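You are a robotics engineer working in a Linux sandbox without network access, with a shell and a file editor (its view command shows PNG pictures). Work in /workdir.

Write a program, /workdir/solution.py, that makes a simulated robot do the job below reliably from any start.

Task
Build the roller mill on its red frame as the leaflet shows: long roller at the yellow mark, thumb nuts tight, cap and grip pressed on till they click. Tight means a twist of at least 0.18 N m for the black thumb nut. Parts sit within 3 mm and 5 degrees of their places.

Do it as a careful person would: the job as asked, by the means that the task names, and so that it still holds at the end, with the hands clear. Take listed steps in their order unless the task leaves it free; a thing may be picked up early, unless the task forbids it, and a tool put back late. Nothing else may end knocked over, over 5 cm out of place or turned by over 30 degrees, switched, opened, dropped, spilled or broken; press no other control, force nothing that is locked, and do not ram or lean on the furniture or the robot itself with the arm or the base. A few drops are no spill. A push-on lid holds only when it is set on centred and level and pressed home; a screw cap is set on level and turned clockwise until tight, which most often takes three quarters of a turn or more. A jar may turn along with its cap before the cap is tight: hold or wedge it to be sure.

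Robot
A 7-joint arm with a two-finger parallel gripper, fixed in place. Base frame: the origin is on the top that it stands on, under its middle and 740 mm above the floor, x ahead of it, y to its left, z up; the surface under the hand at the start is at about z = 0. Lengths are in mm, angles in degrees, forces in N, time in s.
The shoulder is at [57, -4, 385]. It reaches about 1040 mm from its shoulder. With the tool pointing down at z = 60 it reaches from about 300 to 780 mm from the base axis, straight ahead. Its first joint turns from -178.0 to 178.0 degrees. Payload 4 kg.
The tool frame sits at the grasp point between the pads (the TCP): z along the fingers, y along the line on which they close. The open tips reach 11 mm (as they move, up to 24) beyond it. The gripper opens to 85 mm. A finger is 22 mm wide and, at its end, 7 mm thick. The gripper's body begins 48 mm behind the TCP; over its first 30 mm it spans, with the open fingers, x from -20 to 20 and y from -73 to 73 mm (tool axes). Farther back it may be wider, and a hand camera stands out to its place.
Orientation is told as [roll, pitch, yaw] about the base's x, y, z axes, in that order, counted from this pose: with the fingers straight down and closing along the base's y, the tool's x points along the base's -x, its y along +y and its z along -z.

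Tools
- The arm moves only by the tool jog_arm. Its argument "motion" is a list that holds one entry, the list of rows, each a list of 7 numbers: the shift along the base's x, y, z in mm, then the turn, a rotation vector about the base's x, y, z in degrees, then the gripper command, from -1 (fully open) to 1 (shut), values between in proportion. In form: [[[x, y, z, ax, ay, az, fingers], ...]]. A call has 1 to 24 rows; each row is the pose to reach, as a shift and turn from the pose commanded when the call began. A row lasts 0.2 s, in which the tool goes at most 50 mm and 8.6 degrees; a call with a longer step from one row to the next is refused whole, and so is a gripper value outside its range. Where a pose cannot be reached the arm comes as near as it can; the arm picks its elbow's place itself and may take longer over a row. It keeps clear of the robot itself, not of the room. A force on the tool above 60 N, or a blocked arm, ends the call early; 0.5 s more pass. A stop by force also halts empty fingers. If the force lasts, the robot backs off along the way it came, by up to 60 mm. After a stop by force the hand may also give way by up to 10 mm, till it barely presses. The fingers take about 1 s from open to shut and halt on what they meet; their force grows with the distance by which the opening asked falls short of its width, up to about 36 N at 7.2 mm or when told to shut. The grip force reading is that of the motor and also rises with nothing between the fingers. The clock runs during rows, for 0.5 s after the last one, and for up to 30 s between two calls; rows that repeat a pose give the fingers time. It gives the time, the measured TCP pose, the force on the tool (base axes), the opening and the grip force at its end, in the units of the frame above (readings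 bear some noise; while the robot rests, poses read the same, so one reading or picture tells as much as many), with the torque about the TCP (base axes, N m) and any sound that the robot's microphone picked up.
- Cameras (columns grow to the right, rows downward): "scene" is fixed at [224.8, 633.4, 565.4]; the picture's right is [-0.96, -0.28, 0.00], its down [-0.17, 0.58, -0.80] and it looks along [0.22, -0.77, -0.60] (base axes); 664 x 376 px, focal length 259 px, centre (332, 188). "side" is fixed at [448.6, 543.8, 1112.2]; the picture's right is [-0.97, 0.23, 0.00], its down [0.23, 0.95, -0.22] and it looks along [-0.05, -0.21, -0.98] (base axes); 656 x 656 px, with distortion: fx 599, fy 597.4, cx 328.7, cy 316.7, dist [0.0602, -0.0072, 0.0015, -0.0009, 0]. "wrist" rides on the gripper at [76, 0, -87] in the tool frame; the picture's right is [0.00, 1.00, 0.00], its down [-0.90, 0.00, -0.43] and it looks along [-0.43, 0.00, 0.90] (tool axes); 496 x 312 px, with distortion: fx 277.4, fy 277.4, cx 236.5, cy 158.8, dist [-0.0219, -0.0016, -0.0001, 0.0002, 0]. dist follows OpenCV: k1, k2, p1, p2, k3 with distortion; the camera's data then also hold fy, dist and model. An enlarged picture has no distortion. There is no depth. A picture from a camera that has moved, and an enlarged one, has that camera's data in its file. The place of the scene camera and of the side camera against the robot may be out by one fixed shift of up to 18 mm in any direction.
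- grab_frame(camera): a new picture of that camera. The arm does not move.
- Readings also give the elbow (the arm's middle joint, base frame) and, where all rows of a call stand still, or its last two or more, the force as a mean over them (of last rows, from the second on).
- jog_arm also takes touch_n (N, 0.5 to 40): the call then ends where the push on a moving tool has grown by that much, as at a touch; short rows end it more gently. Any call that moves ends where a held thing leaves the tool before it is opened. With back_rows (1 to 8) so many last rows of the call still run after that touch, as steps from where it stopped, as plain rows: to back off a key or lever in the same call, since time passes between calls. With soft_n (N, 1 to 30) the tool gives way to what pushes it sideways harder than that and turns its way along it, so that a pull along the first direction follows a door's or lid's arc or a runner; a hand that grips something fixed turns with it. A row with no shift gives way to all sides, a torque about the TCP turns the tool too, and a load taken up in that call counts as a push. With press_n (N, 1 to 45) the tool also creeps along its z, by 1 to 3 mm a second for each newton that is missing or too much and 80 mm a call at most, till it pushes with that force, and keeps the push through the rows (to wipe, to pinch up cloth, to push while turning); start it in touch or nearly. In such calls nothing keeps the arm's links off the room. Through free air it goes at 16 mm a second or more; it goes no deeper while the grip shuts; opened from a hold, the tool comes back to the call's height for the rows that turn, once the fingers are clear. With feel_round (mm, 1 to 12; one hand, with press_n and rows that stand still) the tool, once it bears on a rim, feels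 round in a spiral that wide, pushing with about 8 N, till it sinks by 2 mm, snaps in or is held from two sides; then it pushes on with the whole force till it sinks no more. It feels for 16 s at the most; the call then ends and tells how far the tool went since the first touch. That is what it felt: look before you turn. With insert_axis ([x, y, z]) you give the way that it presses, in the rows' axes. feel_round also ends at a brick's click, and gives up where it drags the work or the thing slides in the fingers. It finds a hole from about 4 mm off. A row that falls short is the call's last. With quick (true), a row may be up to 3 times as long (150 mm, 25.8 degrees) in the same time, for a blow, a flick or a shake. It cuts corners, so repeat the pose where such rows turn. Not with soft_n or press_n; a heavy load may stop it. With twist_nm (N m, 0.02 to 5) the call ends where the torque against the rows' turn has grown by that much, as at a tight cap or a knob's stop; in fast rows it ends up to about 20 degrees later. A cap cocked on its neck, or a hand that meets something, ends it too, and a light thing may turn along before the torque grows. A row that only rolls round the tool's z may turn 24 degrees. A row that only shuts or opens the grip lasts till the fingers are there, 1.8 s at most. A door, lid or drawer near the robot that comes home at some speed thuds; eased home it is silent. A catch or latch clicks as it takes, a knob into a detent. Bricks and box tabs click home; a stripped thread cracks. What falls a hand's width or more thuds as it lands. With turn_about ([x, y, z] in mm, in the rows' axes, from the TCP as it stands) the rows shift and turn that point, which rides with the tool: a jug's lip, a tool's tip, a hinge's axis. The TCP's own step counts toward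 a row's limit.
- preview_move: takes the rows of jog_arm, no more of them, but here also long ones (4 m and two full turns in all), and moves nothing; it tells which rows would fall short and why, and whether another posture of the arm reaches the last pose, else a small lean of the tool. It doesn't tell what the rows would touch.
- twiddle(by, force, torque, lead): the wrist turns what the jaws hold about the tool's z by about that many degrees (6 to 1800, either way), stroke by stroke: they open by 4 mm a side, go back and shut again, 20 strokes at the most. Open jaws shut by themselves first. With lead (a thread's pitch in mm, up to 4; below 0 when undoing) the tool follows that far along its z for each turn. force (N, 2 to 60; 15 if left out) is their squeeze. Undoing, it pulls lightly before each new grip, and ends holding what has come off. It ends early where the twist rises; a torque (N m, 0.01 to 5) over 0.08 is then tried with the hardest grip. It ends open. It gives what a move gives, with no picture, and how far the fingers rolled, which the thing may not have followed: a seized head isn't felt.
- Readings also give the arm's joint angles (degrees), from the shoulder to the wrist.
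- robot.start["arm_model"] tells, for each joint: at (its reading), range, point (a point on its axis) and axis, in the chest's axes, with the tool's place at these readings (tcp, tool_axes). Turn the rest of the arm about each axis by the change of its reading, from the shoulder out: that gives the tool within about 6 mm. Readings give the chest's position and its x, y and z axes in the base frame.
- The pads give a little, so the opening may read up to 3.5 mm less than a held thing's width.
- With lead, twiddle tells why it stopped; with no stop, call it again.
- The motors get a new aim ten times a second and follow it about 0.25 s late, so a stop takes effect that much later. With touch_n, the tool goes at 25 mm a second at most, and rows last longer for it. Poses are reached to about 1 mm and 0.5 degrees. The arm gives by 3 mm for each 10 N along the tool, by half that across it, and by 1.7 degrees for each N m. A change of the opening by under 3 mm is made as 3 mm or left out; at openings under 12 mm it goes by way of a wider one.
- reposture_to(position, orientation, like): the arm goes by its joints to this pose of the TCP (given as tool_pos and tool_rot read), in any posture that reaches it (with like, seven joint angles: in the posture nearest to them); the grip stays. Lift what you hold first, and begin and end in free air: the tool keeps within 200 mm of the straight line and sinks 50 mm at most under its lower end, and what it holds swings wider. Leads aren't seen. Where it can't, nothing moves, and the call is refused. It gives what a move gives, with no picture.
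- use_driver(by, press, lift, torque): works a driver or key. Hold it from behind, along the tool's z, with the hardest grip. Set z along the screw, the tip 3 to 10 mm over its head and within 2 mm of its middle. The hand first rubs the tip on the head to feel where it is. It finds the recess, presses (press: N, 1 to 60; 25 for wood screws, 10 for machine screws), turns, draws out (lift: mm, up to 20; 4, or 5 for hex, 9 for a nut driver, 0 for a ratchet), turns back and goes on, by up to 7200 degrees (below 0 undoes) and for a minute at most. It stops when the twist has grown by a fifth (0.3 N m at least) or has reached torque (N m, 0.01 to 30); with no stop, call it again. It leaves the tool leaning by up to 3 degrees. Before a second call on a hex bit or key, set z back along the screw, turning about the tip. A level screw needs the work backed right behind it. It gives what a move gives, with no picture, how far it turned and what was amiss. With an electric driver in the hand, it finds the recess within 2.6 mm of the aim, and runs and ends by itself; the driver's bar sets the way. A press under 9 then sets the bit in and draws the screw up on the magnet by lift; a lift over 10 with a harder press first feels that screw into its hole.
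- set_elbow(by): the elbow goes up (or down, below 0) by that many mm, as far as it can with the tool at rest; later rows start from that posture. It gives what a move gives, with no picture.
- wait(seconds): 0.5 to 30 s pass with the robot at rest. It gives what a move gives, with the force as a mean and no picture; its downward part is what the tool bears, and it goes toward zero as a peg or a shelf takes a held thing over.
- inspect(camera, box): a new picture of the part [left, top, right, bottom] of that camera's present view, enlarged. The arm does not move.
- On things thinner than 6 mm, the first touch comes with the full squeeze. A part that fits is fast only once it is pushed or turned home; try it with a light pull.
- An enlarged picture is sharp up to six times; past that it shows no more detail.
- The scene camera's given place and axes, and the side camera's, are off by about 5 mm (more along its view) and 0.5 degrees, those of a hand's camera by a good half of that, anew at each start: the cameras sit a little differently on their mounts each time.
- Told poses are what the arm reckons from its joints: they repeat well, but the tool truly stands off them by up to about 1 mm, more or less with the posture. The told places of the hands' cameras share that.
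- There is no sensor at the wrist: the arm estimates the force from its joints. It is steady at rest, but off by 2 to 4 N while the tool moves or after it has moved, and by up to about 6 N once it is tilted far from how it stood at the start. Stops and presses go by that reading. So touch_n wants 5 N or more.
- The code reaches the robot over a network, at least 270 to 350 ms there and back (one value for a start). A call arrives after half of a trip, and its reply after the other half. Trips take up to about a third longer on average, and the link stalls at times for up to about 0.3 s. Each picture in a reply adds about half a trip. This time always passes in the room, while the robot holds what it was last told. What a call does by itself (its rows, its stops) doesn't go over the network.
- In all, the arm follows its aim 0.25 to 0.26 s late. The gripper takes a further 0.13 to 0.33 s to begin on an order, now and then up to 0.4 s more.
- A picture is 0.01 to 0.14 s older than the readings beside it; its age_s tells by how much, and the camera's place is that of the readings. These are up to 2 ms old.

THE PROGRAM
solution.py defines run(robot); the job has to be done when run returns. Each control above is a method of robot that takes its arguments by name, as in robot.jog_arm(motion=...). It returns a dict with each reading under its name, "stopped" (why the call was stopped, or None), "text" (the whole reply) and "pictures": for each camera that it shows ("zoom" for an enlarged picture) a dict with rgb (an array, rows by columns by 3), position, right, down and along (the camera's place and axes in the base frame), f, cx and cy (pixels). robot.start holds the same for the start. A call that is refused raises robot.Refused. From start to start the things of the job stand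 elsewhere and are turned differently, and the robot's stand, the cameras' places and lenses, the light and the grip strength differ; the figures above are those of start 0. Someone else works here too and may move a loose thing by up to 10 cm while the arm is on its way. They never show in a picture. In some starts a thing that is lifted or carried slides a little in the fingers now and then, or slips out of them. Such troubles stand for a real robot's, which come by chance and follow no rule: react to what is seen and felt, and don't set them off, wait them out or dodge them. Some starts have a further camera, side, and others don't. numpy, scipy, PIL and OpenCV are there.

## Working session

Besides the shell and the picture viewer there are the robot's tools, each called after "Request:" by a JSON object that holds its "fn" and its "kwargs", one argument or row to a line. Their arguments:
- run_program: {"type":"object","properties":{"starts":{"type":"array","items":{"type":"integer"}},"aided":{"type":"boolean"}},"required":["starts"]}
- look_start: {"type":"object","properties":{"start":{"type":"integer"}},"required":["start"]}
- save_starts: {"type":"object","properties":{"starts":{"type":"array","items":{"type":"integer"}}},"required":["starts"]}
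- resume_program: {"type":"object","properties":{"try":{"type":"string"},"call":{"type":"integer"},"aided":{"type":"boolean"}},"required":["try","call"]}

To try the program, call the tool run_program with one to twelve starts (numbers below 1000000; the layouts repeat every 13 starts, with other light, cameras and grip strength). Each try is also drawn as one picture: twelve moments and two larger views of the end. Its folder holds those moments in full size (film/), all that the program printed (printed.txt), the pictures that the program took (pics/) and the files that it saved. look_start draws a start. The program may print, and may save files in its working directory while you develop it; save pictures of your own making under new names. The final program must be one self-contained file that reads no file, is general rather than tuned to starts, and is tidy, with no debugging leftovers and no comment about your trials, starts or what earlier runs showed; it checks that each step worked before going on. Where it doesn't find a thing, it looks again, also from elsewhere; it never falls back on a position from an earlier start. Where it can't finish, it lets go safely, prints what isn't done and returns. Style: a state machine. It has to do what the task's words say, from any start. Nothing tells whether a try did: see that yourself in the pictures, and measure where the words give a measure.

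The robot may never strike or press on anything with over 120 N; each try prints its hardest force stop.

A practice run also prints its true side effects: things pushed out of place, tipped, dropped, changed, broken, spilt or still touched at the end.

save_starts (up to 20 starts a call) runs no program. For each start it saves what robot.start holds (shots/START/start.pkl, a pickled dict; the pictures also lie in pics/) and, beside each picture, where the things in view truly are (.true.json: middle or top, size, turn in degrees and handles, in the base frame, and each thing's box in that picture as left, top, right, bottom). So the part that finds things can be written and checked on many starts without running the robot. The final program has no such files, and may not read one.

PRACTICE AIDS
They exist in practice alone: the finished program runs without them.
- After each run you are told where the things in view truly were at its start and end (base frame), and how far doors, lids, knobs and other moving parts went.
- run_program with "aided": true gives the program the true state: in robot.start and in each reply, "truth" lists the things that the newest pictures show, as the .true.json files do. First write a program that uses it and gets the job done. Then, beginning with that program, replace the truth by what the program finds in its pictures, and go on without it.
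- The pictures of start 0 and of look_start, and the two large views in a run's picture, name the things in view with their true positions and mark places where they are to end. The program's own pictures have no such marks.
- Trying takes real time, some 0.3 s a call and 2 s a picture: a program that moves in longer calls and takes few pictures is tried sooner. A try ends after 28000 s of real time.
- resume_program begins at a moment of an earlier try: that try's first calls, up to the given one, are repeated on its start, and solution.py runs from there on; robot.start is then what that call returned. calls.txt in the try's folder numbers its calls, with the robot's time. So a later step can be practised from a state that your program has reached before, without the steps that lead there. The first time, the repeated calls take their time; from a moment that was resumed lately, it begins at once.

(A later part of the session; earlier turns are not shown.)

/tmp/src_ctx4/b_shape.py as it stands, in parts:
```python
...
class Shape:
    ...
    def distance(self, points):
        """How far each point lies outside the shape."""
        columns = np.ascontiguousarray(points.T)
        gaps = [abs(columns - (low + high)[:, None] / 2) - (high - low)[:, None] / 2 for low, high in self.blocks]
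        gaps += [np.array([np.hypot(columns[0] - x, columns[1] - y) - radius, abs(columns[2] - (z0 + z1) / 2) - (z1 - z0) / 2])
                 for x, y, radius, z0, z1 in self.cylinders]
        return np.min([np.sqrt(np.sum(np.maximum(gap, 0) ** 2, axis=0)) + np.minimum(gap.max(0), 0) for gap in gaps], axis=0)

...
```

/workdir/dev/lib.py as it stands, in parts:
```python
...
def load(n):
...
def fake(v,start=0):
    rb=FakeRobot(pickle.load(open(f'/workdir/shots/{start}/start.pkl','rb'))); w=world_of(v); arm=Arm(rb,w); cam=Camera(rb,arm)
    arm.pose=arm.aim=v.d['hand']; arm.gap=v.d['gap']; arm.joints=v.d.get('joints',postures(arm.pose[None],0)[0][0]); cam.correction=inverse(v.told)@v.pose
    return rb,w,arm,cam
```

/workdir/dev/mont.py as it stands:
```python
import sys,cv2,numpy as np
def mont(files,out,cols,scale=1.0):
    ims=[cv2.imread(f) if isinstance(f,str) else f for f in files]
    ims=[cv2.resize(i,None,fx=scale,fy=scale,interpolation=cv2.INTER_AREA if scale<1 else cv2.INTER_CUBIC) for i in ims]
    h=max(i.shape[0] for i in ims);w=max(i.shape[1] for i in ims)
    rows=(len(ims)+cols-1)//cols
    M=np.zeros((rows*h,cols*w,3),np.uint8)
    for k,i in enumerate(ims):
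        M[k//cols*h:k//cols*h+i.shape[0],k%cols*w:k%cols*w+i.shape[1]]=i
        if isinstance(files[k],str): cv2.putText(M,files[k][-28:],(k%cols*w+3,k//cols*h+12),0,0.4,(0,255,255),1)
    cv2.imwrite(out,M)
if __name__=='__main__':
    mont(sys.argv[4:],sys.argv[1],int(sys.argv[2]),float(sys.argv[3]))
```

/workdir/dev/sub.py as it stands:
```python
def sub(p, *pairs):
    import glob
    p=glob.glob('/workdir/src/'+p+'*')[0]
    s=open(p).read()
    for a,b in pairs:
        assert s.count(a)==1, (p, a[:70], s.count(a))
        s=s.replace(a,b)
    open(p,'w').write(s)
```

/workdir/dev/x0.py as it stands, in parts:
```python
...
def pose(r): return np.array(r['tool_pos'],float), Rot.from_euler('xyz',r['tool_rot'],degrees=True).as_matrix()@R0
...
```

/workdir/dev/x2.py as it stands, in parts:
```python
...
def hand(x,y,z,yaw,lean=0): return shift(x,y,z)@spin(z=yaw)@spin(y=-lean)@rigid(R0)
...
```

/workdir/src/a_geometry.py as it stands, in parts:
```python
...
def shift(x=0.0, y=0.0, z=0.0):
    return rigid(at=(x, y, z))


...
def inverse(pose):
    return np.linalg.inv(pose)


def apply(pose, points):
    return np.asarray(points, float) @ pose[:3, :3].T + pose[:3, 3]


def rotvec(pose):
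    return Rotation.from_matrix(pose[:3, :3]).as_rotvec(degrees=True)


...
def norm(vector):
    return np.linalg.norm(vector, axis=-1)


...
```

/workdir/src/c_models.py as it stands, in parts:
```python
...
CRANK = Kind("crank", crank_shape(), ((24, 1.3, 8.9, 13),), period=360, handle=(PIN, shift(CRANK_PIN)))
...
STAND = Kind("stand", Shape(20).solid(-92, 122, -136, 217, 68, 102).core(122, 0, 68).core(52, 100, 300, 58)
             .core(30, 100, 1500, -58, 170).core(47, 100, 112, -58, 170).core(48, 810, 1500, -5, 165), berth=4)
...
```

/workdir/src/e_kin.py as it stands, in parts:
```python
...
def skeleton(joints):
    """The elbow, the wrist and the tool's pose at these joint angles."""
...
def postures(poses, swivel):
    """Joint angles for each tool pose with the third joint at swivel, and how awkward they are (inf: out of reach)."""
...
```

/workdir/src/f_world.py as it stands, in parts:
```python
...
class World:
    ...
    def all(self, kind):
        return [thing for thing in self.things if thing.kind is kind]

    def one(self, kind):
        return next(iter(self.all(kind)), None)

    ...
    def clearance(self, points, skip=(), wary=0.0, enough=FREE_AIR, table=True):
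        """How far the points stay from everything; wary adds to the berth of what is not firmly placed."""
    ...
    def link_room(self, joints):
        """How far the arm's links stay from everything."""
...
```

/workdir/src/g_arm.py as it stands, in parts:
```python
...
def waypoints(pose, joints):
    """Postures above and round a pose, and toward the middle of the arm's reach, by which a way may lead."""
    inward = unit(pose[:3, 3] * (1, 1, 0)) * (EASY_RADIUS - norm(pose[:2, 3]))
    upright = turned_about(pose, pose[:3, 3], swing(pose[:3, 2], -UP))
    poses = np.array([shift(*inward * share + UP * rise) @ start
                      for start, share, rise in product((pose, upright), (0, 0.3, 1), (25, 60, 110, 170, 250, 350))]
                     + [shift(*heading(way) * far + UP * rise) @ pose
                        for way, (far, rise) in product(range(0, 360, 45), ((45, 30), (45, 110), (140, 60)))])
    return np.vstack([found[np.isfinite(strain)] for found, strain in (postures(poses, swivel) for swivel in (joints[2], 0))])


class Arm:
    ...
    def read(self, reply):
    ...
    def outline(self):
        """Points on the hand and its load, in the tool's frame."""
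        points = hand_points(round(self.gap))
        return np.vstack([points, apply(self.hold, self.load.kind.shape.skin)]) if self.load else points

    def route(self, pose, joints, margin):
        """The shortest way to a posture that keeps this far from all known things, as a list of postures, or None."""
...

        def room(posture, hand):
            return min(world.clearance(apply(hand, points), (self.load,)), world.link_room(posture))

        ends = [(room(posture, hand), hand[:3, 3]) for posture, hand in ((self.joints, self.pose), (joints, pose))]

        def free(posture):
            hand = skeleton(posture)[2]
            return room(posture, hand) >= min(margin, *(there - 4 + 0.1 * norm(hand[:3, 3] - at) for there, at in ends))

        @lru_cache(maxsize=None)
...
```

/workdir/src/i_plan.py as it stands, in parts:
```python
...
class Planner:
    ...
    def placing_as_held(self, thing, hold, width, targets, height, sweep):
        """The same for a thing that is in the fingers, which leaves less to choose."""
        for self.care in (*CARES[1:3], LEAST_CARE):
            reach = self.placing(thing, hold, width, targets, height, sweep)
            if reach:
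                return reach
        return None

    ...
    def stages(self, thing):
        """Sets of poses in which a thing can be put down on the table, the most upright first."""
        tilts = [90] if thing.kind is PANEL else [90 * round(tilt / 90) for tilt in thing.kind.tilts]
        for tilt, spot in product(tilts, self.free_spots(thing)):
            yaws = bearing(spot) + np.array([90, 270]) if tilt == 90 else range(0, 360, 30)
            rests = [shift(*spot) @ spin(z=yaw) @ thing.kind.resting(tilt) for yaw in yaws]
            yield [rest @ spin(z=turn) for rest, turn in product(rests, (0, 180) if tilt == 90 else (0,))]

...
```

```bash
cd /workdir; export OMP_NUM_THREADS=1; dev/lg 28_13 "identify|read|settle" | tail -60 | cut -c1-220; cat dev/p1.py
```

```text
[610]   load 179 gear match 0.66 by [-0.08 -0.01  0.12] [ 0.07 -0.04  0.03] gap 16.7 F -2.9
[610]   mill 180 match 0.74 by [-0.   -0.16  0.36] -0.1 z 103.72
[611]   sight 181 short roller match 0.74 by [ 0.24 -0.16  0.  ] 2.85
[615]   lowered to [-0.15  0.2  10.43] above 10.5 F [ 1.5  0.5 -0.7]
[615]   turn shaft by -12.55
[619]   lowered to [-0.14  0.36  7.83] above 0 F [0.9 0.6 1.1]
[621]   lowered to [ 0.03 -0.24  7.73] above 0 F [ 0.8  1.1 -1.1]
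[624]   lowered to [-0.11  0.16  0.63] above 0 F [ 0.1 -0.2  1.5]
[626] STATE CHECK gear on the short roller
[627]   check 183 gear match 0.81 by [0.07 0.25 0.16] [-0.05 -0.01  0.15]
[627] STATE PLAN gear on the short roller
[639]   plan crank [-125.33  186.15   17.97] tilt 0.0 lean 7.5 stage Care(wary=0.0, room=0.8, air=7, drops=(0, 1, 2.5, 4))
[639] STATE TAKE crank
[647]   travel 3 legs to [-156.62  171.4    85.8 ] [ 94.44  87.93 -90.   131.62  81.11  90.14 -78.3 ] [[422.0, 269.0, 272.0], [-157.0, 216.0, 196.0]]
[650]   refit 184 crank match 0.65 by [-0.37  0.3   0.04] [ 0.   -0.   -0.23]
[653]   load 185 crank match 0.65 by [ 0.32 -0.09 -0.1 ] [0.05 0.3  0.21] gap 8.0 F -4.2
[653] STATE PUT_DOWN crank
[653]   no route to [271.08 356.08  67.73] [ 56.76  49.27   0.   105.85  -6.52  32.04 -20.8 ]
[654]   no route to [253.75 352.04  67.73] [ 61.1   48.84   0.   107.33  -0.18  31.63  -0.72]
[654]   no route to [288.1  350.93  67.73] [ 52.44  48.79   0.   107.49 -12.69  29.13 -40.84]
[654]   no route to [240.78 339.87  67.73] [ 64.7   47.66   0.   111.6    7.21  27.96  18.93]
[655]   no route to [300.27 337.96  67.73] [ 48.89  47.59   0.   111.87 -19.63  23.32 -60.44]
[655]   no route to [235.62 322.84  67.73] [ 66.74  46.17   0.   117.71  17.24  21.64  37.14]
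[656]   no route to [304.32 320.63  67.73] [ 46.96  46.1    0.   118.04 -29.11  15.5  -78.68]
[656]   no route to [239.67 305.52  67.73] [ 44.92  49.13 -30.   124.24  70.86  31.94  16.49]
[657]   no route to [251.84 292.55  73.73] [ 41.16  47.31 -30.   129.42  84.01  28.57  36.25]
[657]   no route to [286.19 291.44  67.73] [ 29.42  48.42 -30.   129.59  95.59  20.51  96.83]
[658]   no route to [268.87 287.39  85.73] [ 35.23  44.75 -30.   131.47  89.35  24.    66.29]
[658]   no route to [585.01  88.77  67.73] [ 8.93 58.63  0.   78.31 -1.49 50.79 -7.69]
[659]   no route to [567.98  93.93  67.73] [11.95 57.    0.   82.7   3.32 47.75 15.87]
[659]   no route to [597.17  75.8   67.73] [  5.48  58.85   0.    77.71  -5.85  49.98 -31.25]
[659]   no route to [550.66  89.88  67.73] [13.88 54.52  0.   89.63  8.54 41.55 39.66]
[660]   no route to [601.22  58.48  67.73] [  2.27  57.6    0.    81.07  -9.67  45.43 -55.01]
[660]   no route to [537.69  77.71  67.73] [14.08 51.93  0.   97.29 13.85 33.41 64.38]
[661]   no route to [340.49 351.48  67.73] [52.17 51.86  0.   97.5   1.79 38.37  6.56]
[661]   no route to [357.81 355.53  67.73] [ 48.44  52.74   0.    94.83  -3.76  39.91 -15.19]
[661]   no route to [327.52 339.31  67.73] [ 54.98  50.16   0.   102.88   8.17  33.6   28.17]
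[662]   no route to [374.84 350.38  67.73] [ 44.5   52.51   0.    95.53  -8.84  37.91 -37.02]
[662]   no route to [387.01 337.4   67.73] [ 41.06  51.24   0.    99.44 -13.72  32.67 -59.06]
[662]   no route to [322.36 322.29  67.73] [ 56.08  48.18   0.   109.69  15.95  26.42  49.57]
[663]   no route to [647.75  51.18  67.73] [ 4.67 64.85  0.   62.2  -0.66 60.73 -4.09]
[663]   no route to [630.72  56.33  67.73] [ 7.28 62.52  0.   68.12  3.66 56.59 20.72]
[663]   no route to [659.91  38.2   67.73] [  1.57  65.46   0.    60.69  -4.62  60.62 -28.85]
[664]   no route to [613.4   52.28  67.73] [ 8.79 59.3   0.   76.51  8.06 49.33 45.89]
[664]   no route to [663.96  20.88  67.73] [ -1.41  64.08   0.    64.16  -7.98  56.15 -53.68]
[665]   no route to [600.42  40.12  67.73] [ 8.64 56.14  0.   85.08 11.93 40.52 72.37]
[665] TROUBLE there is no place to put the part down
[665] STATE RECOVER crank
[682] STATE FIND_PARTS crank
[682] STATE PLAN crank
[826] TROUBLE there is no crank that the hand can take
[826] STATE RECOVER crank
[832] STATE FIND_PARTS crank
[832] STATE PLAN crank
[965] TROUBLE there is no crank that the hand can take
[965] STATE RECOVER crank
[970] STATE FIND_PARTS crank
[970] STATE PLAN crank
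[1110] TROUBLE there is no crank that the hand can take
[1110] STATE FINISH crank
# offline plan of a whole build, with routes, on the world of a run after its survey
exec(open('dev/lib.py').read())
import time
def marks(n):
    M=[]
    with open(rundir(n)+'/marks.pkl','rb') as f:
        while True:
            try: M.append(pickle.load(f))
            except EOFError: return M
for name in sys.argv[1].split(','):
    s=int(name.split('_')[1]); V=load(name)
    v=V[-1] if int(name.split('_')[0])<15 else next(x for x in V if x.d['below']==0)
    rb,w,arm,cam=fake(v,s if s<17 else s%13); w.unknown_below=0
    mill=Mill(w,cam,None); pl=Planner(w); print('== start',s)
    def goto(r):
        t0=time.time(); ro=arm.route(r.gate,r.joints,14) or arm.route(r.gate,r.joints,6); arm.pose,arm.joints=r.gate,r.joints
        return ('NOROUTE' if ro is None else str(len(ro)-1))+(f'({time.time()-t0:.0f}s)' if time.time()-t0>2 else '')
    for st in mill.steps:
        for rep in range(4):
            seats=mill.seats(st); t0=time.time()
            if not w.loose(st.kind): print(st.name,'missing'); th=Thing(st.kind,seats[0]); w.things.append(th); break
            m=pl.plan(st,seats); dt=time.time()-t0
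            if m is None: th=w.loose(st.kind)[0]; print(st.name,'NONE',th.middle.round(),round(dt,1)); break
            th=m.thing; arm.gap=m.reach.opening; r1=goto(m.reach)
            src=th.middle.round(); tilt=round(th.tilt); wary=CARES.index(pl.care)
            arm.load,arm.hold,arm.gap,arm.pose=th,m.hold,m.width,m.way_out; arm.joints=postures(m.way_out[None],m.reach.joints[2])[0][0]
            r=pl.placing_as_held(th,m.hold,m.width,m.stage or seats,25 if m.stage else st.entry+LOOK_HEIGHT,(0,) if m.stage else st.sweep)
            r2=goto(r); arm.load=None
            l1,l2=round(angle_between(m.reach.pose[:3,2],-UP)),round(angle_between(r.pose[:3,2],-UP))
            if len(sys.argv)>2 or m.stage or 'NO' in r1+r2 or '(' in r1+r2 or dt>8 or max(l1,l2)>16 or r.drop>1 or wary>1:
                print(f"{st.name[:24]:24s}",th.kind.name[:6],src,tilt,'stage' if m.stage else '','lean',l1,'->',l2,'drop',r.drop,'wary',wary,f'{dt:.0f}s legs',r1,r2)
            if not m.stage: break
            th.pose=nearest(m.stage,r.pose@m.hold)
            if th.kind is BUSH and th.tilt>45: th.pose=shift(*th.middle*(1,1,0))@spin(z=bearing(th.pose[:3,2]))@BUSH.resting(73)
        th.pose=seats[0]; th.loose=False; st.thing=th
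```

```bash
cd /workdir; for s in 15 17 19; do echo == $s; grep -E "review|TROUBLE|heard|torque asked|no route" runs/028_start$s/log.txt | cut -c1-260; tail -1 runs/028_start$s/calls.txt | cut -c1-100; done; cat src/c_models.py
```

```text
== 15
[393]    read 1083.7 [455.6 219.8 146.7] F [1.6 2.1 0.4] gap 41.6 the twist at the wrist rose to the torque asked for fingers rolled: 579.0 | strokes: 6
[479]    read 1323.9 [323.7 219.7 145.6] F [ 1.8  1.7 -1.2] gap 41.6 the twist at the wrist rose to the torque asked for fingers rolled: 578.0 | strokes: 6
[595]    read 1593.3 [445.6 283.5 169.8] F [ 3.3  3.8 18.9] gap 21.6  heard: snap
[660]    read 1674.8 [405.6 222.  180.7] F [ 2.4 -0.4  8.6] gap 18.8  heard: snap
[676]   review 0.77 2.81 2.51
[687]   review 0.68 -1.29 5.21
708 1743.5 s inspect
== 17
[127] TROUBLE the bush is no longer there
[182] TROUBLE the cheek panel at the other side does not sit in its place
[323] TROUBLE the bearing plate is no longer there
[467]    read 1281.2 [406.1 269.9 147. ] F [0.5 0.2 0.3] gap 41.2 the twist at the wrist rose to the torque asked for fingers rolled: 579.0 | strokes: 6
[547]    read 1508.8 [274.4 269.7 144.3] F [ 0.  -1.4  0.3] gap 41.2 the twist at the wrist rose to the torque asked for fingers rolled: 553.0 | strokes: 6
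[671]    read 1811.5 [394.3 333.3 164.9] F [ 2.6  1.6 13.7] gap 22.0  heard: snap
[727]    read 1887.5 [358.4 271.6 180.8] F [-1.1 -1.7 14. ] gap 18.8  heard: snap
[742]   review 0.68 0.71 1.51
839 1914.6 s inspect
== 19
[571]    read 1392.9 [456. 220. 148.] F [ 1.1  0.2 -1.9] gap 41.2 the twist at the wrist rose to the torque asked for fingers rolled: 579.0 | strokes: 6
[650]    read 1628.9 [324.1 219.8 145.2] F [ 0.5  0.6 -2.4] gap 41.2 the twist at the wrist rose to the torque asked for fingers rolled: 579.0 | strokes: 6
[657] TROUBLE the hand was stopped on its way
[742] TROUBLE the arm was stopped on its way
[799]    read 2011.4 [446.6 281.7 170.4] F [ 2.6  2.4 13.5] gap 22.0  heard: snap
[863]    read 2081.2 [406.7 221.5 180.8] F [ 1.4 -1.  -1.4] gap 18.8 stopped in row 2: it sank and bears again, or is held from two sides; the commanded pose is now the measured one the tool went since the first touch: [-1.5, 0.9, -5.4] | heard: snap | stopped
[877]   review 0.65 1.13 2.91
880 2118.6 s inspect
# ---------------------------------------------------------------- the things of the job

HOLE, SLOT, ROD, CRANK_PIN = 17.0, 41.5, 66.0, 66.3
MARK = [(20.9, 39, 14.3), (17, 43, 14.3), (25, 43, 14.3)]  # points of the yellow mark on the frame
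LEAFLET_LEAN = 30


@dataclass(eq=False)
class Kind:
    """A sort of thing. Its z axis is the one that points up in the finished mill."""
    name: str
    shape: Shape
    pinches: tuple = ()  # where the pads may take it: (x, lowest z, highest z, width along y)
    tilts: tuple = (0,)  # the turns about y at which it rests on a level top
    period: int = 0  # the turn about z after which it looks the same; 0 for a round thing
    warm: bool = False  # bronze, wood, yellow or red, rather than grey
    black: bool = False
    balance: float = None  # the height of a heavy thing's centre of mass: held far beside it, the thing swings
    berth: float = 0.0  # the room that the hand always leaves it
    handle: tuple = None  # a round part of it by which it can be fetched from any side: (kind, pose)

    @cached_property
    def corners(self):
        return np.vstack(self.shape.hulls)

    @cached_property
    def middle(self):
        return (self.corners.min(0) + self.corners.max(0)) / 2

    @cached_property
    def size(self):
        return np.ptp(self.corners, axis=0)

    def resting(self, tilt):
        """Its pose on a level top, with its middle over the origin."""
        pose = spin(y=tilt) @ shift(*-self.middle)
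        return shift(z=-apply(pose, self.corners)[:, 2].min()) @ pose


@dataclass(eq=False)
class Thing:
    kind: Kind
    pose: np.ndarray
    loose: bool = True

    @property
    def middle(self):
        return apply(self.pose, self.kind.middle)

    @property
    def corners(self):
        return apply(self.pose, self.kind.corners)

    @property
    def tilt(self):
        return angle_between(self.pose[:3, 2], UP)


def frame_shape():
    """The frame on its board; the yellow mark lies at +x, +y."""
    shape = Shape(1.5).solid(-110, 110, -50, 50, 0, 14).rectangle(-109.7, 109.7, -49.7, 49.7, 14)
    shape.solid(-83, 83, -28.9, 28.9, 14, 30).rectangle(-83, 83, -28.9, 28.9, 30).solid(-131, 131, -12, 12, 0, 4)
    for side in (-1, 1):
        shape.ring(8.5, 30, side * HOLE).core(4, 30, 125.3, side * ROD).ring(3.05, 126.3, side * ROD)
        x = side * SLOT
        shape.solid(x - 5.7, x + 5.7, -28.3, 28.3, 30, 41.5).rectangle(x - 5.7, x + 5.7, -28.3, 28.3, 41.5)
        shape.rectangle(x - 3.05, x + 3.05, -25.5, 25.5, 41.5)
    return shape.rectangle(6, 35.8, 31.6, 47.5, 14.3).outline([(20.9, 32.3), (9.2, 46.4), (32.6, 46.4)], 14.3)


def tray_shape():
    shape = Shape(2).solid(-110, 110, -95, 95, 0, 28).rectangle(-110, 110, -95, 95, 28)
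    for x in (-80, -25):
        shape.ring(9, 28, x, 60).ring(9, 28, x, 5).ring(6, 28, x, -60)
    for y in (60, 5):
        shape.core(7, 28, 36, 30, y).core(3.4, 36, 43.7, 30, y).core(3.4, 28, 50, 85, y)
    return shape.solid(29, 41, -84, -26, 28, 40).solid(79, 91, -84, -26, 28, 40)


def leaflet_shape():
    """The leaflet's sheet, with z up along it and y toward its reader."""
    shape = Shape(5).solid(-210, 210, -130, 0, 0, 297)
    for x in (-210, 210):
        shape.line((x, 0, 0), (x, 0, 297))
    return shape.line((-210, 0, 0), (210, 0, 0)).line((-210, 0, 297), (210, 0, 297))


def roller_shape(hexagon_top):
    shape = Shape(0.8).cylinder(5, 0, 14).cylinder(16.2, 14, 74, top=1, foot=1).cylinder(5, 74, 100.3)
    return shape.core(4.6, 100.3, hexagon_top)


def shaft_end(hexagon_top):
    """The hexagon of a roller's shaft, which shows how the roller is turned."""
    return Shape(0.4).core(4.2, 100, hexagon_top - 1.1).hexagon(8.66, hexagon_top - 1, 102)


def gear_shape():
    tooth = [(13.55, -2.8, 0), (19.65, -1.05, 0), (19.65, 1.05, 0), (13.55, 2.8, 0)]
    teeth = np.vstack([apply(spin(z=30 * k), tooth) for k in range(12)])[:, :2]
    return Shape(0.6).core(19.6, 0, 8).outline(teeth, 8).cylinder(9.55, 8, 20).hexagon(9.05, 20)


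def crank_shape():
    shape = Shape(0.8).cylinder(10.55, 0, 10).cylinder(4, 9, 36, CRANK_PIN, top=0.75).solid(8, 75.7, -6.5, 6.5, 0, 8.9)
    for a, b in (((9, -6.55), (75.8, -6.55)), ((75.8, -6.55), (75.8, 6.55)), ((75.8, 6.55), (9, 6.55))):
        shape.line((*a, 8.9), (*b, 8.9))
    return shape.outline([heading(30 + 60 * k)[:2] * 5.22 for k in range(6)], 10)


def plate_shape():
    shape = Shape(1.2).solid(-83, 83, -28, 28, 0, 12).rectangle(-83, 83, -28, 28, 12)
    for side in (-1, 1):
        shape.ring(8.5, 12, side * HOLE).ring(4.7, 12, side * ROD)
    return shape


FRAME = Kind("frame", frame_shape(), period=360)
TRAY = Kind("tray", tray_shape(), period=360)
LEAFLET = Kind("leaflet", leaflet_shape(), period=360, berth=6)
BUSH = Kind("bush", Shape(0.6).cylinder(8, 0, 10.5, foot=1).cylinder(11, 10.5, 18, top=0.5).ring(6.55, 18).ring(5.6, 0),
            ((0, 11, 17.6, 22), (0, 1, 10, 16)), (0, 73, 180), warm=True)
PANEL = Kind("cheek panel", Shape(1.2).block(-2.4, 2.4, -24.9, 24.9, 0, 73.3),
             ((0, 50, 72, 50), (-2.4, 46, 54, 50), (2.4, 46, 54, 50)), (0, 90), 180)
ROLLER_PINCHES = ((0, 77, 112, 10), (0, 37, 59, 32.4))
LONG_ROLLER = Kind("long roller", roller_shape(129).cylinder(3.4, 129, 138, top=0.75), ROLLER_PINCHES, (0, 90), balance=48)
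SHORT_ROLLER = Kind("short roller", roller_shape(119).ring(3.6, 119), ROLLER_PINCHES, (0, 90), balance=47)
WASHER = Kind("washer", Shape(0.6).cylinder(11.9, 0, 5).ring(6.1, 5), ((0, 0, 5, 24),))
TUBE = Kind("spacer tube", Shape(0.8).cylinder(7.9, 0, 74).ring(4.6, 74).ring(4.6, 0), ((0, 50, 73, 16),), (0, 90))
PLATE = Kind("bearing plate", plate_shape(), ((0, 1.5, 12, 56), (-30, 1.5, 12, 56), (30, 1.5, 12, 56)), period=180, warm=True)
NUT = Kind("thumb nut", Shape(0.6).cylinder(9, 0, 4.6).cylinder(14.1, 4.6, 16.2, top=0.5).ring(4.85, 16.2).ring(4.85, 0),
           ((0, 5, 15.6, 28.5),), (0, 90, 180), black=True)
GEAR = Kind("gear", gear_shape(), ((0, 9.5, 20, 19),), period=60)
PIN = Kind("crank pin", Shape(0.8).cylinder(4, 9, 36).core(80, 0, 11), ((0, 15, 35, 8),))
CRANK = Kind("crank", crank_shape(), ((24, 1.3, 8.9, 13),), period=360, handle=(PIN, shift(CRANK_PIN)))
CAP = Kind("cap", Shape(0.6).cylinder(9.55, 0, 13.8, top=2).ring(4, 0), ((0, 1.3, 11.6, 19),), (0, 90, 180), warm=True)
GRIP = Kind("grip", Shape(0.7).cylinder(11.05, 0, 40.1, top=3, foot=1).ring(5.3, 0).ring(11.05, 28.1),
            ((0, 12, 36, 22),), (0, 90, 180), warm=True)

MIRRORS = (LONG_ROLLER, SHORT_ROLLER, TUBE)  # their flanks take on the colours round them
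SHAFT_ENDS = {LONG_ROLLER: shaft_end(130).cylinder(3.4, 130, 138, top=0.75),
              SHORT_ROLLER: shaft_end(119).hexagon(6.65, 119)}
TRAY_PLACES = [(WASHER, (30, 60, 36.3)), (WASHER, (30, 5, 36.3)), (TUBE, (85, 60, 28)), (TUBE, (85, 5, 28)),
               (PANEL, (35, -55, 28)), (PANEL, (85, -55, 28))]

# ---------------------------------------------------------------- the robot's own shape

STAND = Kind("stand", Shape(20).solid(-92, 122, -136, 217, 68, 102).core(122, 0, 68).core(52, 100, 300, 58)
             .core(30, 100, 1500, -58, 170).core(47, 100, 112, -58, 170).core(48, 810, 1500, -5, 165), berth=4)
HAND_BODY = (Shape(4.5).solid(-22, 22, -77, 77, -102, -51).core(43, -170, -98).core(50, -340, -170)
             .solid(-59, -30, -19, 19, -170, -83).solid(38, 102, -16, 16, -170, -84).solid(30, 80, -49, 49, -178, -140))
CAMERA_ON_HAND = np.array([76.0, 0.0, -87.0])


def tip(gap):
    """How far the fingertips reach beyond the TCP."""
    return np.sqrt(57.15 ** 2 - (gap / 2 - 6.2) ** 2) - 32.75


@lru_cache(maxsize=None)
def fingers(gap):
    shape, inner, end = Shape(1.5), gap / 2, tip(gap)
    for side in (-1, 1):
        shape.solid(-11, 11, side * inner, side * (inner + 7), end - 38, end)
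        shape.solid(-8, 8, side * (inner + 7), side * (inner + 13), end - 38, end - 6.5)
        shape.solid(-14, 14, side * (inner + 1), side * (inner + 20), -50, end - 38)
        shape.solid(-14, 14, side * (inner + 20), side * (inner + 33), -50, end - 43)
        shape.solid(-15, 15, side * (inner + 33), side * min(inner + 52, 76), -51, end - 54)
    return shape.solid(-20, 20, -26, 26, -51, -48)


@lru_cache(maxsize=None)
def hand_points(gap):
    return np.vstack([fingers(gap).skin, HAND_BODY.skin])


def pad_sides(gap):
    """The grey sides of the pads, which the hand camera sees in every picture."""
    shape, end = Shape(1.0), tip(gap)
    for side in (-1, 1):
        for out in (1.85, 7.0):
            shape.line((11, side * (gap / 2 + out), end - 36), (11, side * (gap / 2 + out), end - 5))
        for z in (end - 36.95, end - 2.6):
            shape.trace(np.array([(11, side * (gap / 2 + out), z) for out in np.linspace(2.4, 6.4, 20)]), (0, 1, 0))
    return shape
```

```bash
cd /workdir; ls runs/028_start15 runs/028_start15/film; cat runs/028_start15/printed.txt | cut -c1-400 | head -40; dev/lg 28_15 "identify|settle" | tail -42 | cut -c1-200
```

```text
runs/028_start15:
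calls.txt
film
film.png
log.txt
marks.pkl
pics
printed.txt
solution.py
views.pkl

runs/028_start15/film:
00_0s.png
01_62s.png
02_98s.png
03_160s.png
04_256s.png
05_366s.png
06_565s.png
07_740s.png
08_956s.png
09_1258s.png
10_1470s.png
11_1744s.png
The mill is built.
[565]   refit 170 grip match 0.71 by [ 0.75  0.66 -0.06] [-0.    0.    0.01]
[568]   load 171 grip match 0.67 by [-0.13 -0.04  0.09] [ 0.06  0.05 -0.03] gap 21.1 F -0.7
[568] STATE FIT grip
[568]   travel 1 legs to [442.38 279.8  251.25] [37.31 36.95  0.   84.56  1.85 67.29  6.35] []
[570]   load 172 grip match 0.59 by [ 0.06 -0.03 -0.03] [ 0.06  0.1  -0.03] gap 21.1 F 0.7
[571]   mill 173 match 0.82 by [-0.24  0.08  0.04] -0.02 z 103.2
[573]   sight 174 crank match 0.78 by [-0.38 -0.29  0.49] 0.07
[581]   lowered to [-0.43  0.18  1.99] above 2 F [ 1.7  1.6 -0.2]
[613]   load poor 176 0.19
[618]   load 176 grip match 0.54 by [ 0.23  0.02 -1.65] [ -0.25 -12.28  -0.14] gap 21.6 F 3.8
[629] STATE CHECK grip
[631]   check 178 grip match 0.72 by [ 0.44  1.29 -3.87] [ 0.17  4.02 -0.14]
[631] STATE PLAN grip
[631]   plan cap [395.99 377.55   6.68] tilt 0.0 lean 0.0 direct Care(wary=6, room=0.8, air=18.0, drops=(0, 1))
[631] STATE TAKE cap
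[631]   travel 2 legs to [395.99 377.55 140.39] [48.33 44.67  0.   93.53 -0.   41.8  -3.31] [[381.0, 364.0, 200.0]]
[633]   upended 0.7 as it is 0.91
[633]   refit 179 cap match 0.91 by [ 0.55 -0.36 -0.01] [-0.  0.  0.]
[637]   load 180 cap match 0.76 by [-0.12 -0.03 -0.09] [-0.26 -0.63 -0.  ] gap 18.8 F -0.9
[637] STATE FIT cap
[637]   travel 2 legs to [407.22 220.53 221.53] [ 32.24  27.13   0.   109.49  -0.36  42.73  -2.06] [[351.0, 377.0, 160.0]]
[639]   load 181 cap match 0.75 by [0.01 0.01 0.03] [-0.13  0.1  -0.01] gap 18.8 F -0.9
[640]   mill 182 match 0.79 by [ 0.92  0.18 -0.09] -0.2 z 103.11
[640]   sight 183 long roller match 0.22 by [-0.19  0.3   0.  ] -0.0
[644]   lowered to [0.43 0.11 7.33] above 2 F [1.4 1.7 0.7]
[657]   lowered to [-3.07  1.17  2.63] above 2 F [3.5 0.3 0.2]
[668] STATE CHECK cap
[669]   check 185 cap match 0.17 by [-0.13  0.08  3.79] [-0.01  0.    0.  ]
[669]   travel 1 legs to [402.64 224.8  300.12] [ 33.27  20.23   0.   102.56  -0.    57.22 106.73] []
[671]   mill 186 match 0.72 by [-0.71  0.25  0.47] 0.08 z 103.58
[671]   check 187 cap match 0.33 by [-0.44 -0.17  0.16] [-0.   -0.01 -0.  ]
[671] STATE PLAN cap
[671] STATE REVIEW cap
[671]   travel 1 legs to [430.11 247.12 301.7 ] [ 33.73  24.26   0.    95.79  -0.    59.95 -53.73] []
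[673]   mill 188 match 0.82 by [ 0.08 -0.65 -0.26] -0.05 z 103.32
[676]   review 0.77 2.81 2.51
[677]   travel 1 legs to [437.66 281.04 235.56] [36.89 33.17  0.   94.54  0.45 53.81 -4.72] []
[683] STATE REVIEW cap
[683]   travel 1 legs to [428.58 246.   302.94] [ 33.72  23.95   0.    96.04  -0.    60.02 -53.72] []
[684]   mill 190 match 0.83 by [-0.03  0.19 -0.05] -0.01 z 103.28
[687]   review 0.68 -1.29 5.21
[687] STATE FINISH cap
```

```bash
cd /workdir; export OMP_NUM_THREADS=1; cat dev/ov2.py; python dev/ov2.py 28_15 "[183,184,185,187,189,191]" 3 1.0
```

```text
# overlay of the state as it was just after the picture had been used (that of the next picture, moved with the hand for a load)
exec(open('dev/lib.py').read())
V=load(sys.argv[1]); idx=eval(sys.argv[2]); ims=[]; sc=float(sys.argv[4]) if len(sys.argv)>4 else 1
for i in idx:
    if i>=len(V): continue
    v=V[i]; n=V[min(i+1,len(V)-1)]; w=world_of(n)
    if n.d['load']:
        t=min(w.things,key=lambda t:norm((t.pose-n.d['hand']@n.d['hold']).ravel()))
        t.pose=v.d['hand']@n.d['hold']
    im=cv2.resize(bgr(v),None,fx=sc,fy=sc,interpolation=cv2.INTER_CUBIC if sc>1 else cv2.INTER_AREA)
    if len(sys.argv)<=5:
        for t in w.things:
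            if t.kind is not STAND: draw(v,t.kind.shape,t.pose,sc,im,(0,255,0),w.blockers(t))
    ims.append(label(im,v.number))
mont(ims,'view/a.png',int(sys.argv[3]))
```

View /workdir/view/a.png

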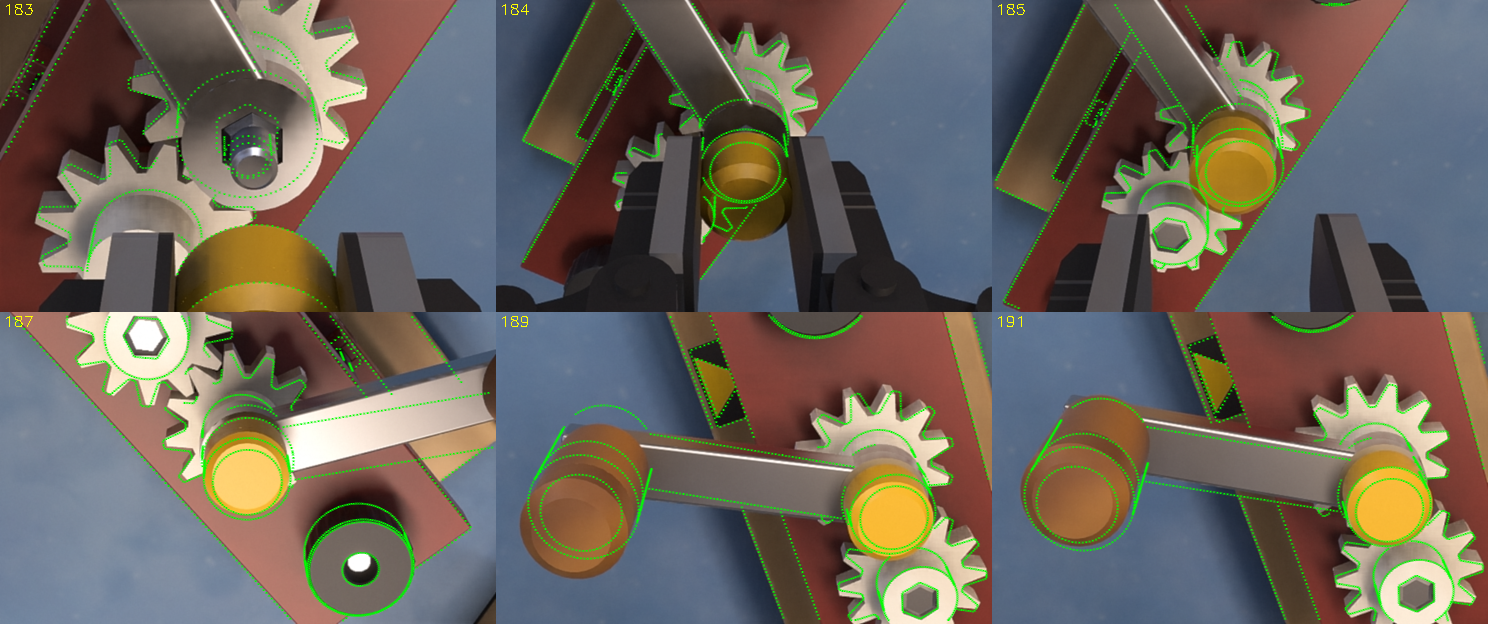

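```bash
cd /workdir; export OMP_NUM_THREADS=1; python - <<'E'
exec(open('dev/sub.py').read())
sub('g_', ("""for way, (far, rise) in product(range(0, 360, 45), ((45, 30), (45, 110), (140, 60)))])""",
 """for way, (far, rise) in product(range(0, 360, 45), ((45, 0), (45, 30), (45, 110), (95, 15), (140, 60)))])"""),
("""        def room(posture, hand):
            return min(world.clearance(apply(hand, points), (self.load,)), world.link_room(posture))
""","""        def room(posture, hand):
            placed = apply(hand, points)
            return np.array([world.clearance(placed, (self.load,), table=False), world.link_room(posture),
                             placed[:, 2].min() - world.unknown_below])
"""),
("""            return room(posture, hand) >= min(margin, *(there - 4 + 0.1 * norm(hand[:3, 3] - at) for there, at in ends))
""","""            near_ends = np.min([there - 4 + 0.1 * norm(hand[:3, 3] - at) for there, at in ends], axis=0)
            return np.all(room(posture, hand) >= np.minimum(margin, near_ends))
"""))
E
cat > dev/y4.py <<'E'
exec(open('dev/lib.py').read())
import time
V=load('28_13'); v=V[185]
rng=np.random.default_rng(0)
for k in range(8):
    rb,w,arm,cam=fake(v,0)
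    arm.load=w.one(CRANK); arm.hold=v.d['hold']
    if k:
        w.walls[:,3]+=rng.uniform(-4,6)
        arm.pose=shift(*rng.uniform(-3,3,3))@arm.pose; arm.joints=postures(arm.pose[None],arm.joints[2]+rng.uniform(-6,6))[0][0]
    pl=Planner(w); st=next(pl.stages(arm.load)); r=pl.placing_as_held(arm.load,arm.hold,8,st,25,(0,))
    for m in (14,6):
        t0=time.time(); ro=arm.route(r.gate,r.joints,m)
        print(k,m,round(time.time()-t0,1),None if ro is None else [skeleton(q)[2][:3,3].round().tolist() for q in ro])
E
python dev/y4.py
```

```text
0 14 0.2 None
0 6 0.2 None
1 14 0.2 None
1 6 0.5 [[-158.0, 169.0, 59.0], [-158.0, 214.0, 89.0], [-158.0, 309.0, 119.0], [271.0, 356.0, 93.0], [271.0, 356.0, 68.0]]
2 14 0.5 [[-156.0, 173.0, 62.0], [-156.0, 218.0, 62.0], [-156.0, 268.0, 77.0], [-156.0, 313.0, 122.0], [271.0, 356.0, 93.0], [271.0, 356.0, 68.0]]
2 6 0.4 [[-156.0, 173.0, 62.0], [-156.0, 313.0, 122.0], [271.0, 356.0, 93.0], [271.0, 356.0, 68.0]]
3 14 0.2 None
3 6 0.6 [[-160.0, 174.0, 59.0], [-160.0, 219.0, 89.0], [-160.0, 314.0, 119.0], [271.0, 356.0, 93.0], [271.0, 356.0, 68.0]]
4 14 0.2 None
4 6 0.6 [[-155.0, 172.0, 61.0], [-155.0, 217.0, 61.0], [-155.0, 312.0, 121.0], [291.0, 382.0, 93.0], [271.0, 356.0, 68.0]]
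5 14 0.3 None
5 6 0.3 None
6 14 0.2 None
6 6 0.5 [[-154.0, 175.0, 63.0], [-154.0, 220.0, 93.0], [-154.0, 315.0, 123.0], [271.0, 356.0, 93.0], [271.0, 356.0, 68.0]]
7 14 0.2 None
7 6 0.5 [[-158.0, 170.0, 63.0], [-158.0, 215.0, 93.0], [-158.0, 310.0, 123.0], [277.0, 364.0, 93.0], [271.0, 356.0, 68.0]]
```

```bash
cd /workdir; export OMP_NUM_THREADS=1; cat > dev/y5.py <<'E'
exec(open('dev/lib.py').read())
V=load('28_13'); v=V[185]
rb,w,arm,cam=fake(v,0)
arm.load=w.one(CRANK); arm.hold=v.d['hold']
pts=arm.outline()[::2]
print(w.walls, arm.joints)
def rooms(q,hand):
    P=apply(hand,pts)
    return round(w.clearance(P,(arm.load,),table=False),1), round(w.link_room(q),1), 'wall',round(((w.walls[:,:3]@P.T).min(1)+w.walls[:,3]).min()-9,1),'stand',round(STAND.shape.distance(P).min()-4,1)
print(rooms(arm.joints,arm.pose))
for d in [(0,0,0),(0,20,0),(0,45,0),(0,45,30),(0,95,15),(0,140,60)]:
    p=shift(*d)@arm.pose
    q,s=postures(p[None],arm.joints[2]); print(d,q[0].round(),s.round(1),rooms(q[0],p))
E
python dev/y5.py
```

```text
[[   0.      1.      0.    289.45]
 [   1.     -0.      0.    288.3 ]
 [  -1.      0.     -0.   1130.72]] [ 96.1  88.8 -82.  129.9  86.9  84.6 -78.1]
(np.float64(9.5), 18.0, 'wall', np.float64(9.5), 'stand', np.float64(15.2))
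(0, 0, 0) [ 95.  86. -82. 132.  85.  83. -78.] [4.2] (np.float64(9.5), 18.0, 'wall', np.float64(9.5), 'stand', np.float64(15.2))
(0, 20, 0) [ 92.  85. -82. 129.  84.  83. -73.] [3.9] (np.float64(9.5), 18.0, 'wall', np.float64(9.5), 'stand', np.float64(16.1))
(0, 45, 0) [ 90.  85. -82. 126.  84.  84. -67.] [3.6] (np.float64(9.5), 18.0, 'wall', np.float64(9.5), 'stand', np.float64(27.0))
(0, 45, 30) [ 90.  78. -82. 126.  78.  80. -66.] [3.4] (np.float64(9.5), 18.0, 'wall', np.float64(9.5), 'stand', np.float64(16.1))
(0, 95, 15) [ 86.  82. -82. 119.  81.  83. -56.] [3.4] (np.float64(9.5), 18.0, 'wall', np.float64(9.5), 'stand', np.float64(54.4))
(0, 140, 60) [ 83.  74. -82. 112.  73.  82. -45.] [3.2] (np.float64(9.5), 18.0, 'wall', np.float64(9.5), 'stand', np.float64(87.6))
```

```bash
cd /workdir; export OMP_NUM_THREADS=1; cat >> dev/y5.py <<'E'
h=skeleton(arm.joints)[2]; print(h[:3,3]-arm.pose[:3,3], rotvec(h@inverse(arm.pose)), rooms(arm.joints,h))
D=[]
for v in V[::6]:
    h=skeleton(v.d['joints'])[2]; D.append(np.r_[v.d['joints'][:3],h[:3,3]-v.d['hand'][:3,3], rotvec(h@inverse(v.d['hand']))])
print(np.array(D).round(1))
print(pickle.load(open('shots/0/start.pkl','rb'))['arm_model'])
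E
python dev/y5.py | tail -38
```

```text
(0, 45, 0) [ 90.  85. -82. 126.  84.  84. -67.] [3.6] (np.float64(9.5), 18.0, 'wall', np.float64(9.5), 'stand', np.float64(27.0))
(0, 45, 30) [ 90.  78. -82. 126.  78.  80. -66.] [3.4] (np.float64(9.5), 18.0, 'wall', np.float64(9.5), 'stand', np.float64(16.1))
(0, 95, 15) [ 86.  82. -82. 119.  81.  83. -56.] [3.4] (np.float64(9.5), 18.0, 'wall', np.float64(9.5), 'stand', np.float64(54.4))
(0, 140, 60) [ 83.  74. -82. 112.  73.  82. -45.] [3.2] (np.float64(9.5), 18.0, 'wall', np.float64(9.5), 'stand', np.float64(87.6))
[ -9.99  -0.32 -12.67] [-0.01 -0.04 -0.11] (np.float64(-0.5), 18.0, 'wall', np.float64(-0.5), 'stand', np.float64(19.5))
[[  22.9    1.9    1.4   -0.1   -1.4   -0.3    0.     0.1   -0.1]
 [  31.7    0.8  -11.9    2.5    0.1   -0.4   -0.1    0.1   -0.1]
 [  38.1   13.7   -2.2    1.2   -1.4    0.    -0.     0.    -0. ]
 [  20.5    0.1   -4.7    1.4   -0.8    0.2   -0.     0.1    0.1]
 [  20.5    0.1   -4.7    1.4   -0.8    0.2   -0.     0.1    0.1]
 [  20.5    0.1   -4.7    1.4   -0.8    0.2   -0.     0.1    0.1]
 [ -11.8   48.5    0.2   -0.4   -1.9    0.8    0.    -0.    -0. ]
 [ -11.8   48.5    0.2   -0.4   -1.9    0.8    0.    -0.    -0. ]
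 [  42.6   49.2   -0.6    1.2   -1.     0.2   -0.    -0.    -0. ]
 [   8.7   42.7  -29.7    4.5    1.9   -4.     0.1    0.     0. ]
 [  20.3   44.7  -16.6    3.1    1.3   -2.5    0.     0.     0.1]
 [  28.7   32.2    1.1    0.    -1.7    0.    -0.     0.1   -0.1]
 [  12.6   31.7  -29.4    5.7    1.3   -3.5    0.    -0.    -0.1]
 [  29.1   22.5   -0.5    0.7   -1.6    0.    -0.     0.1   -0.1]
 [  14.6   47.3    0.1    0.8   -1.1    0.9    0.    -0.1    0.1]
 [  23.8   62.9    0.1    1.    -2.2    0.2   -0.    -0.    -0. ]
 [  29.5   20.8    0.2    0.6   -1.1    0.2   -0.    -0.1    0.1]
 [  33.4   21.1    1.5    0.1   -1.6    0.3   -0.     0.    -0. ]
 [  26.9   23.3    0.8    0.3   -1.3    0.4   -0.    -0.1    0.1]
 [  26.4   74.6   -0.1    0.2   -0.5    0.3    0.1    0.     0. ]
 [  18.    13.3  -24.8    5.3    1.    -1.1   -0.    -0.    -0. ]
 [  23.    31.4   -0.3    0.4   -1.4    0.3   -0.     0.     0. ]
 [  62.3   49.7    0.5    0.9   -0.7    0.4    0.     0.1   -0.1]
 [  12.1   80.7    0.     0.1   -1.1    0.     0.     0.     0.1]
 [  -1.7   55.6    0.4   -0.7   -1.1    0.     0.     0.1   -0.1]
 [  32.1   18.8   -0.9    1.    -0.8    0.1    0.    -0.     0. ]
 [  25.9   28.     0.1    0.8   -1.1    0.4    0.     0.    -0. ]
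 [  39.9   18.5    1.9    1.1   -1.1    0.1    0.    -0.    -0. ]
 [  86.9   50.5  -25.8    0.2    4.1   -4.     0.1   -0.     0. ]
 [   8.7   44.     0.3   -0.4   -1.3    0.     0.     0.1    0. ]
 [  33.4   19.1    0.6    0.6   -1.5    0.4   -0.     0.     0. ]
 [  89.    44.6 -119.8  -17.8    8.6   -7.5    0.    -0.1   -0.1]]
{'at': [-34.44, 27.26, -72.38, 91.63, 26.24, 80.57, 139.46], 'range': [[-175.0, 175.0], [-126.0, 126.0], [-175.0, 175.0], [2.0, 145.0], [-175.0, 175.0], [-117.0, 117.0], [-175.0, 175.0]], 'point': [[60.0, 0.0, -128.3], [57.0, -4.4, 0.0], [132.8, -64.2, 187.0], [209.0, -114.0, 376.8], [361.9, 24.2, 345.5], [441.2, 92.3, 328.1], [441.0, 92.4, 160.6]], 'axis': [[0.0, 0.0, 1.0], [0.5655, 0.8247, 0.0], [-0.3778, 0.2591, -0.8889], [-0.5276, 0.7287, 0.4366], [-0.7498, -0.641, 0.1639], [-0.6498, 0.7601, 0.0005], [0.0003, -0.0003, 1.0]], 'slides': [False, False, False, False, False, False, False], 'tcp': [441.0, 92.5, 18.6], 'tool_axes': [[-1.0, 0.0004, 0.0003], [0.0004, 1.0, 0.0003], [-0.0003, 0.0003, -1.0]]}
```

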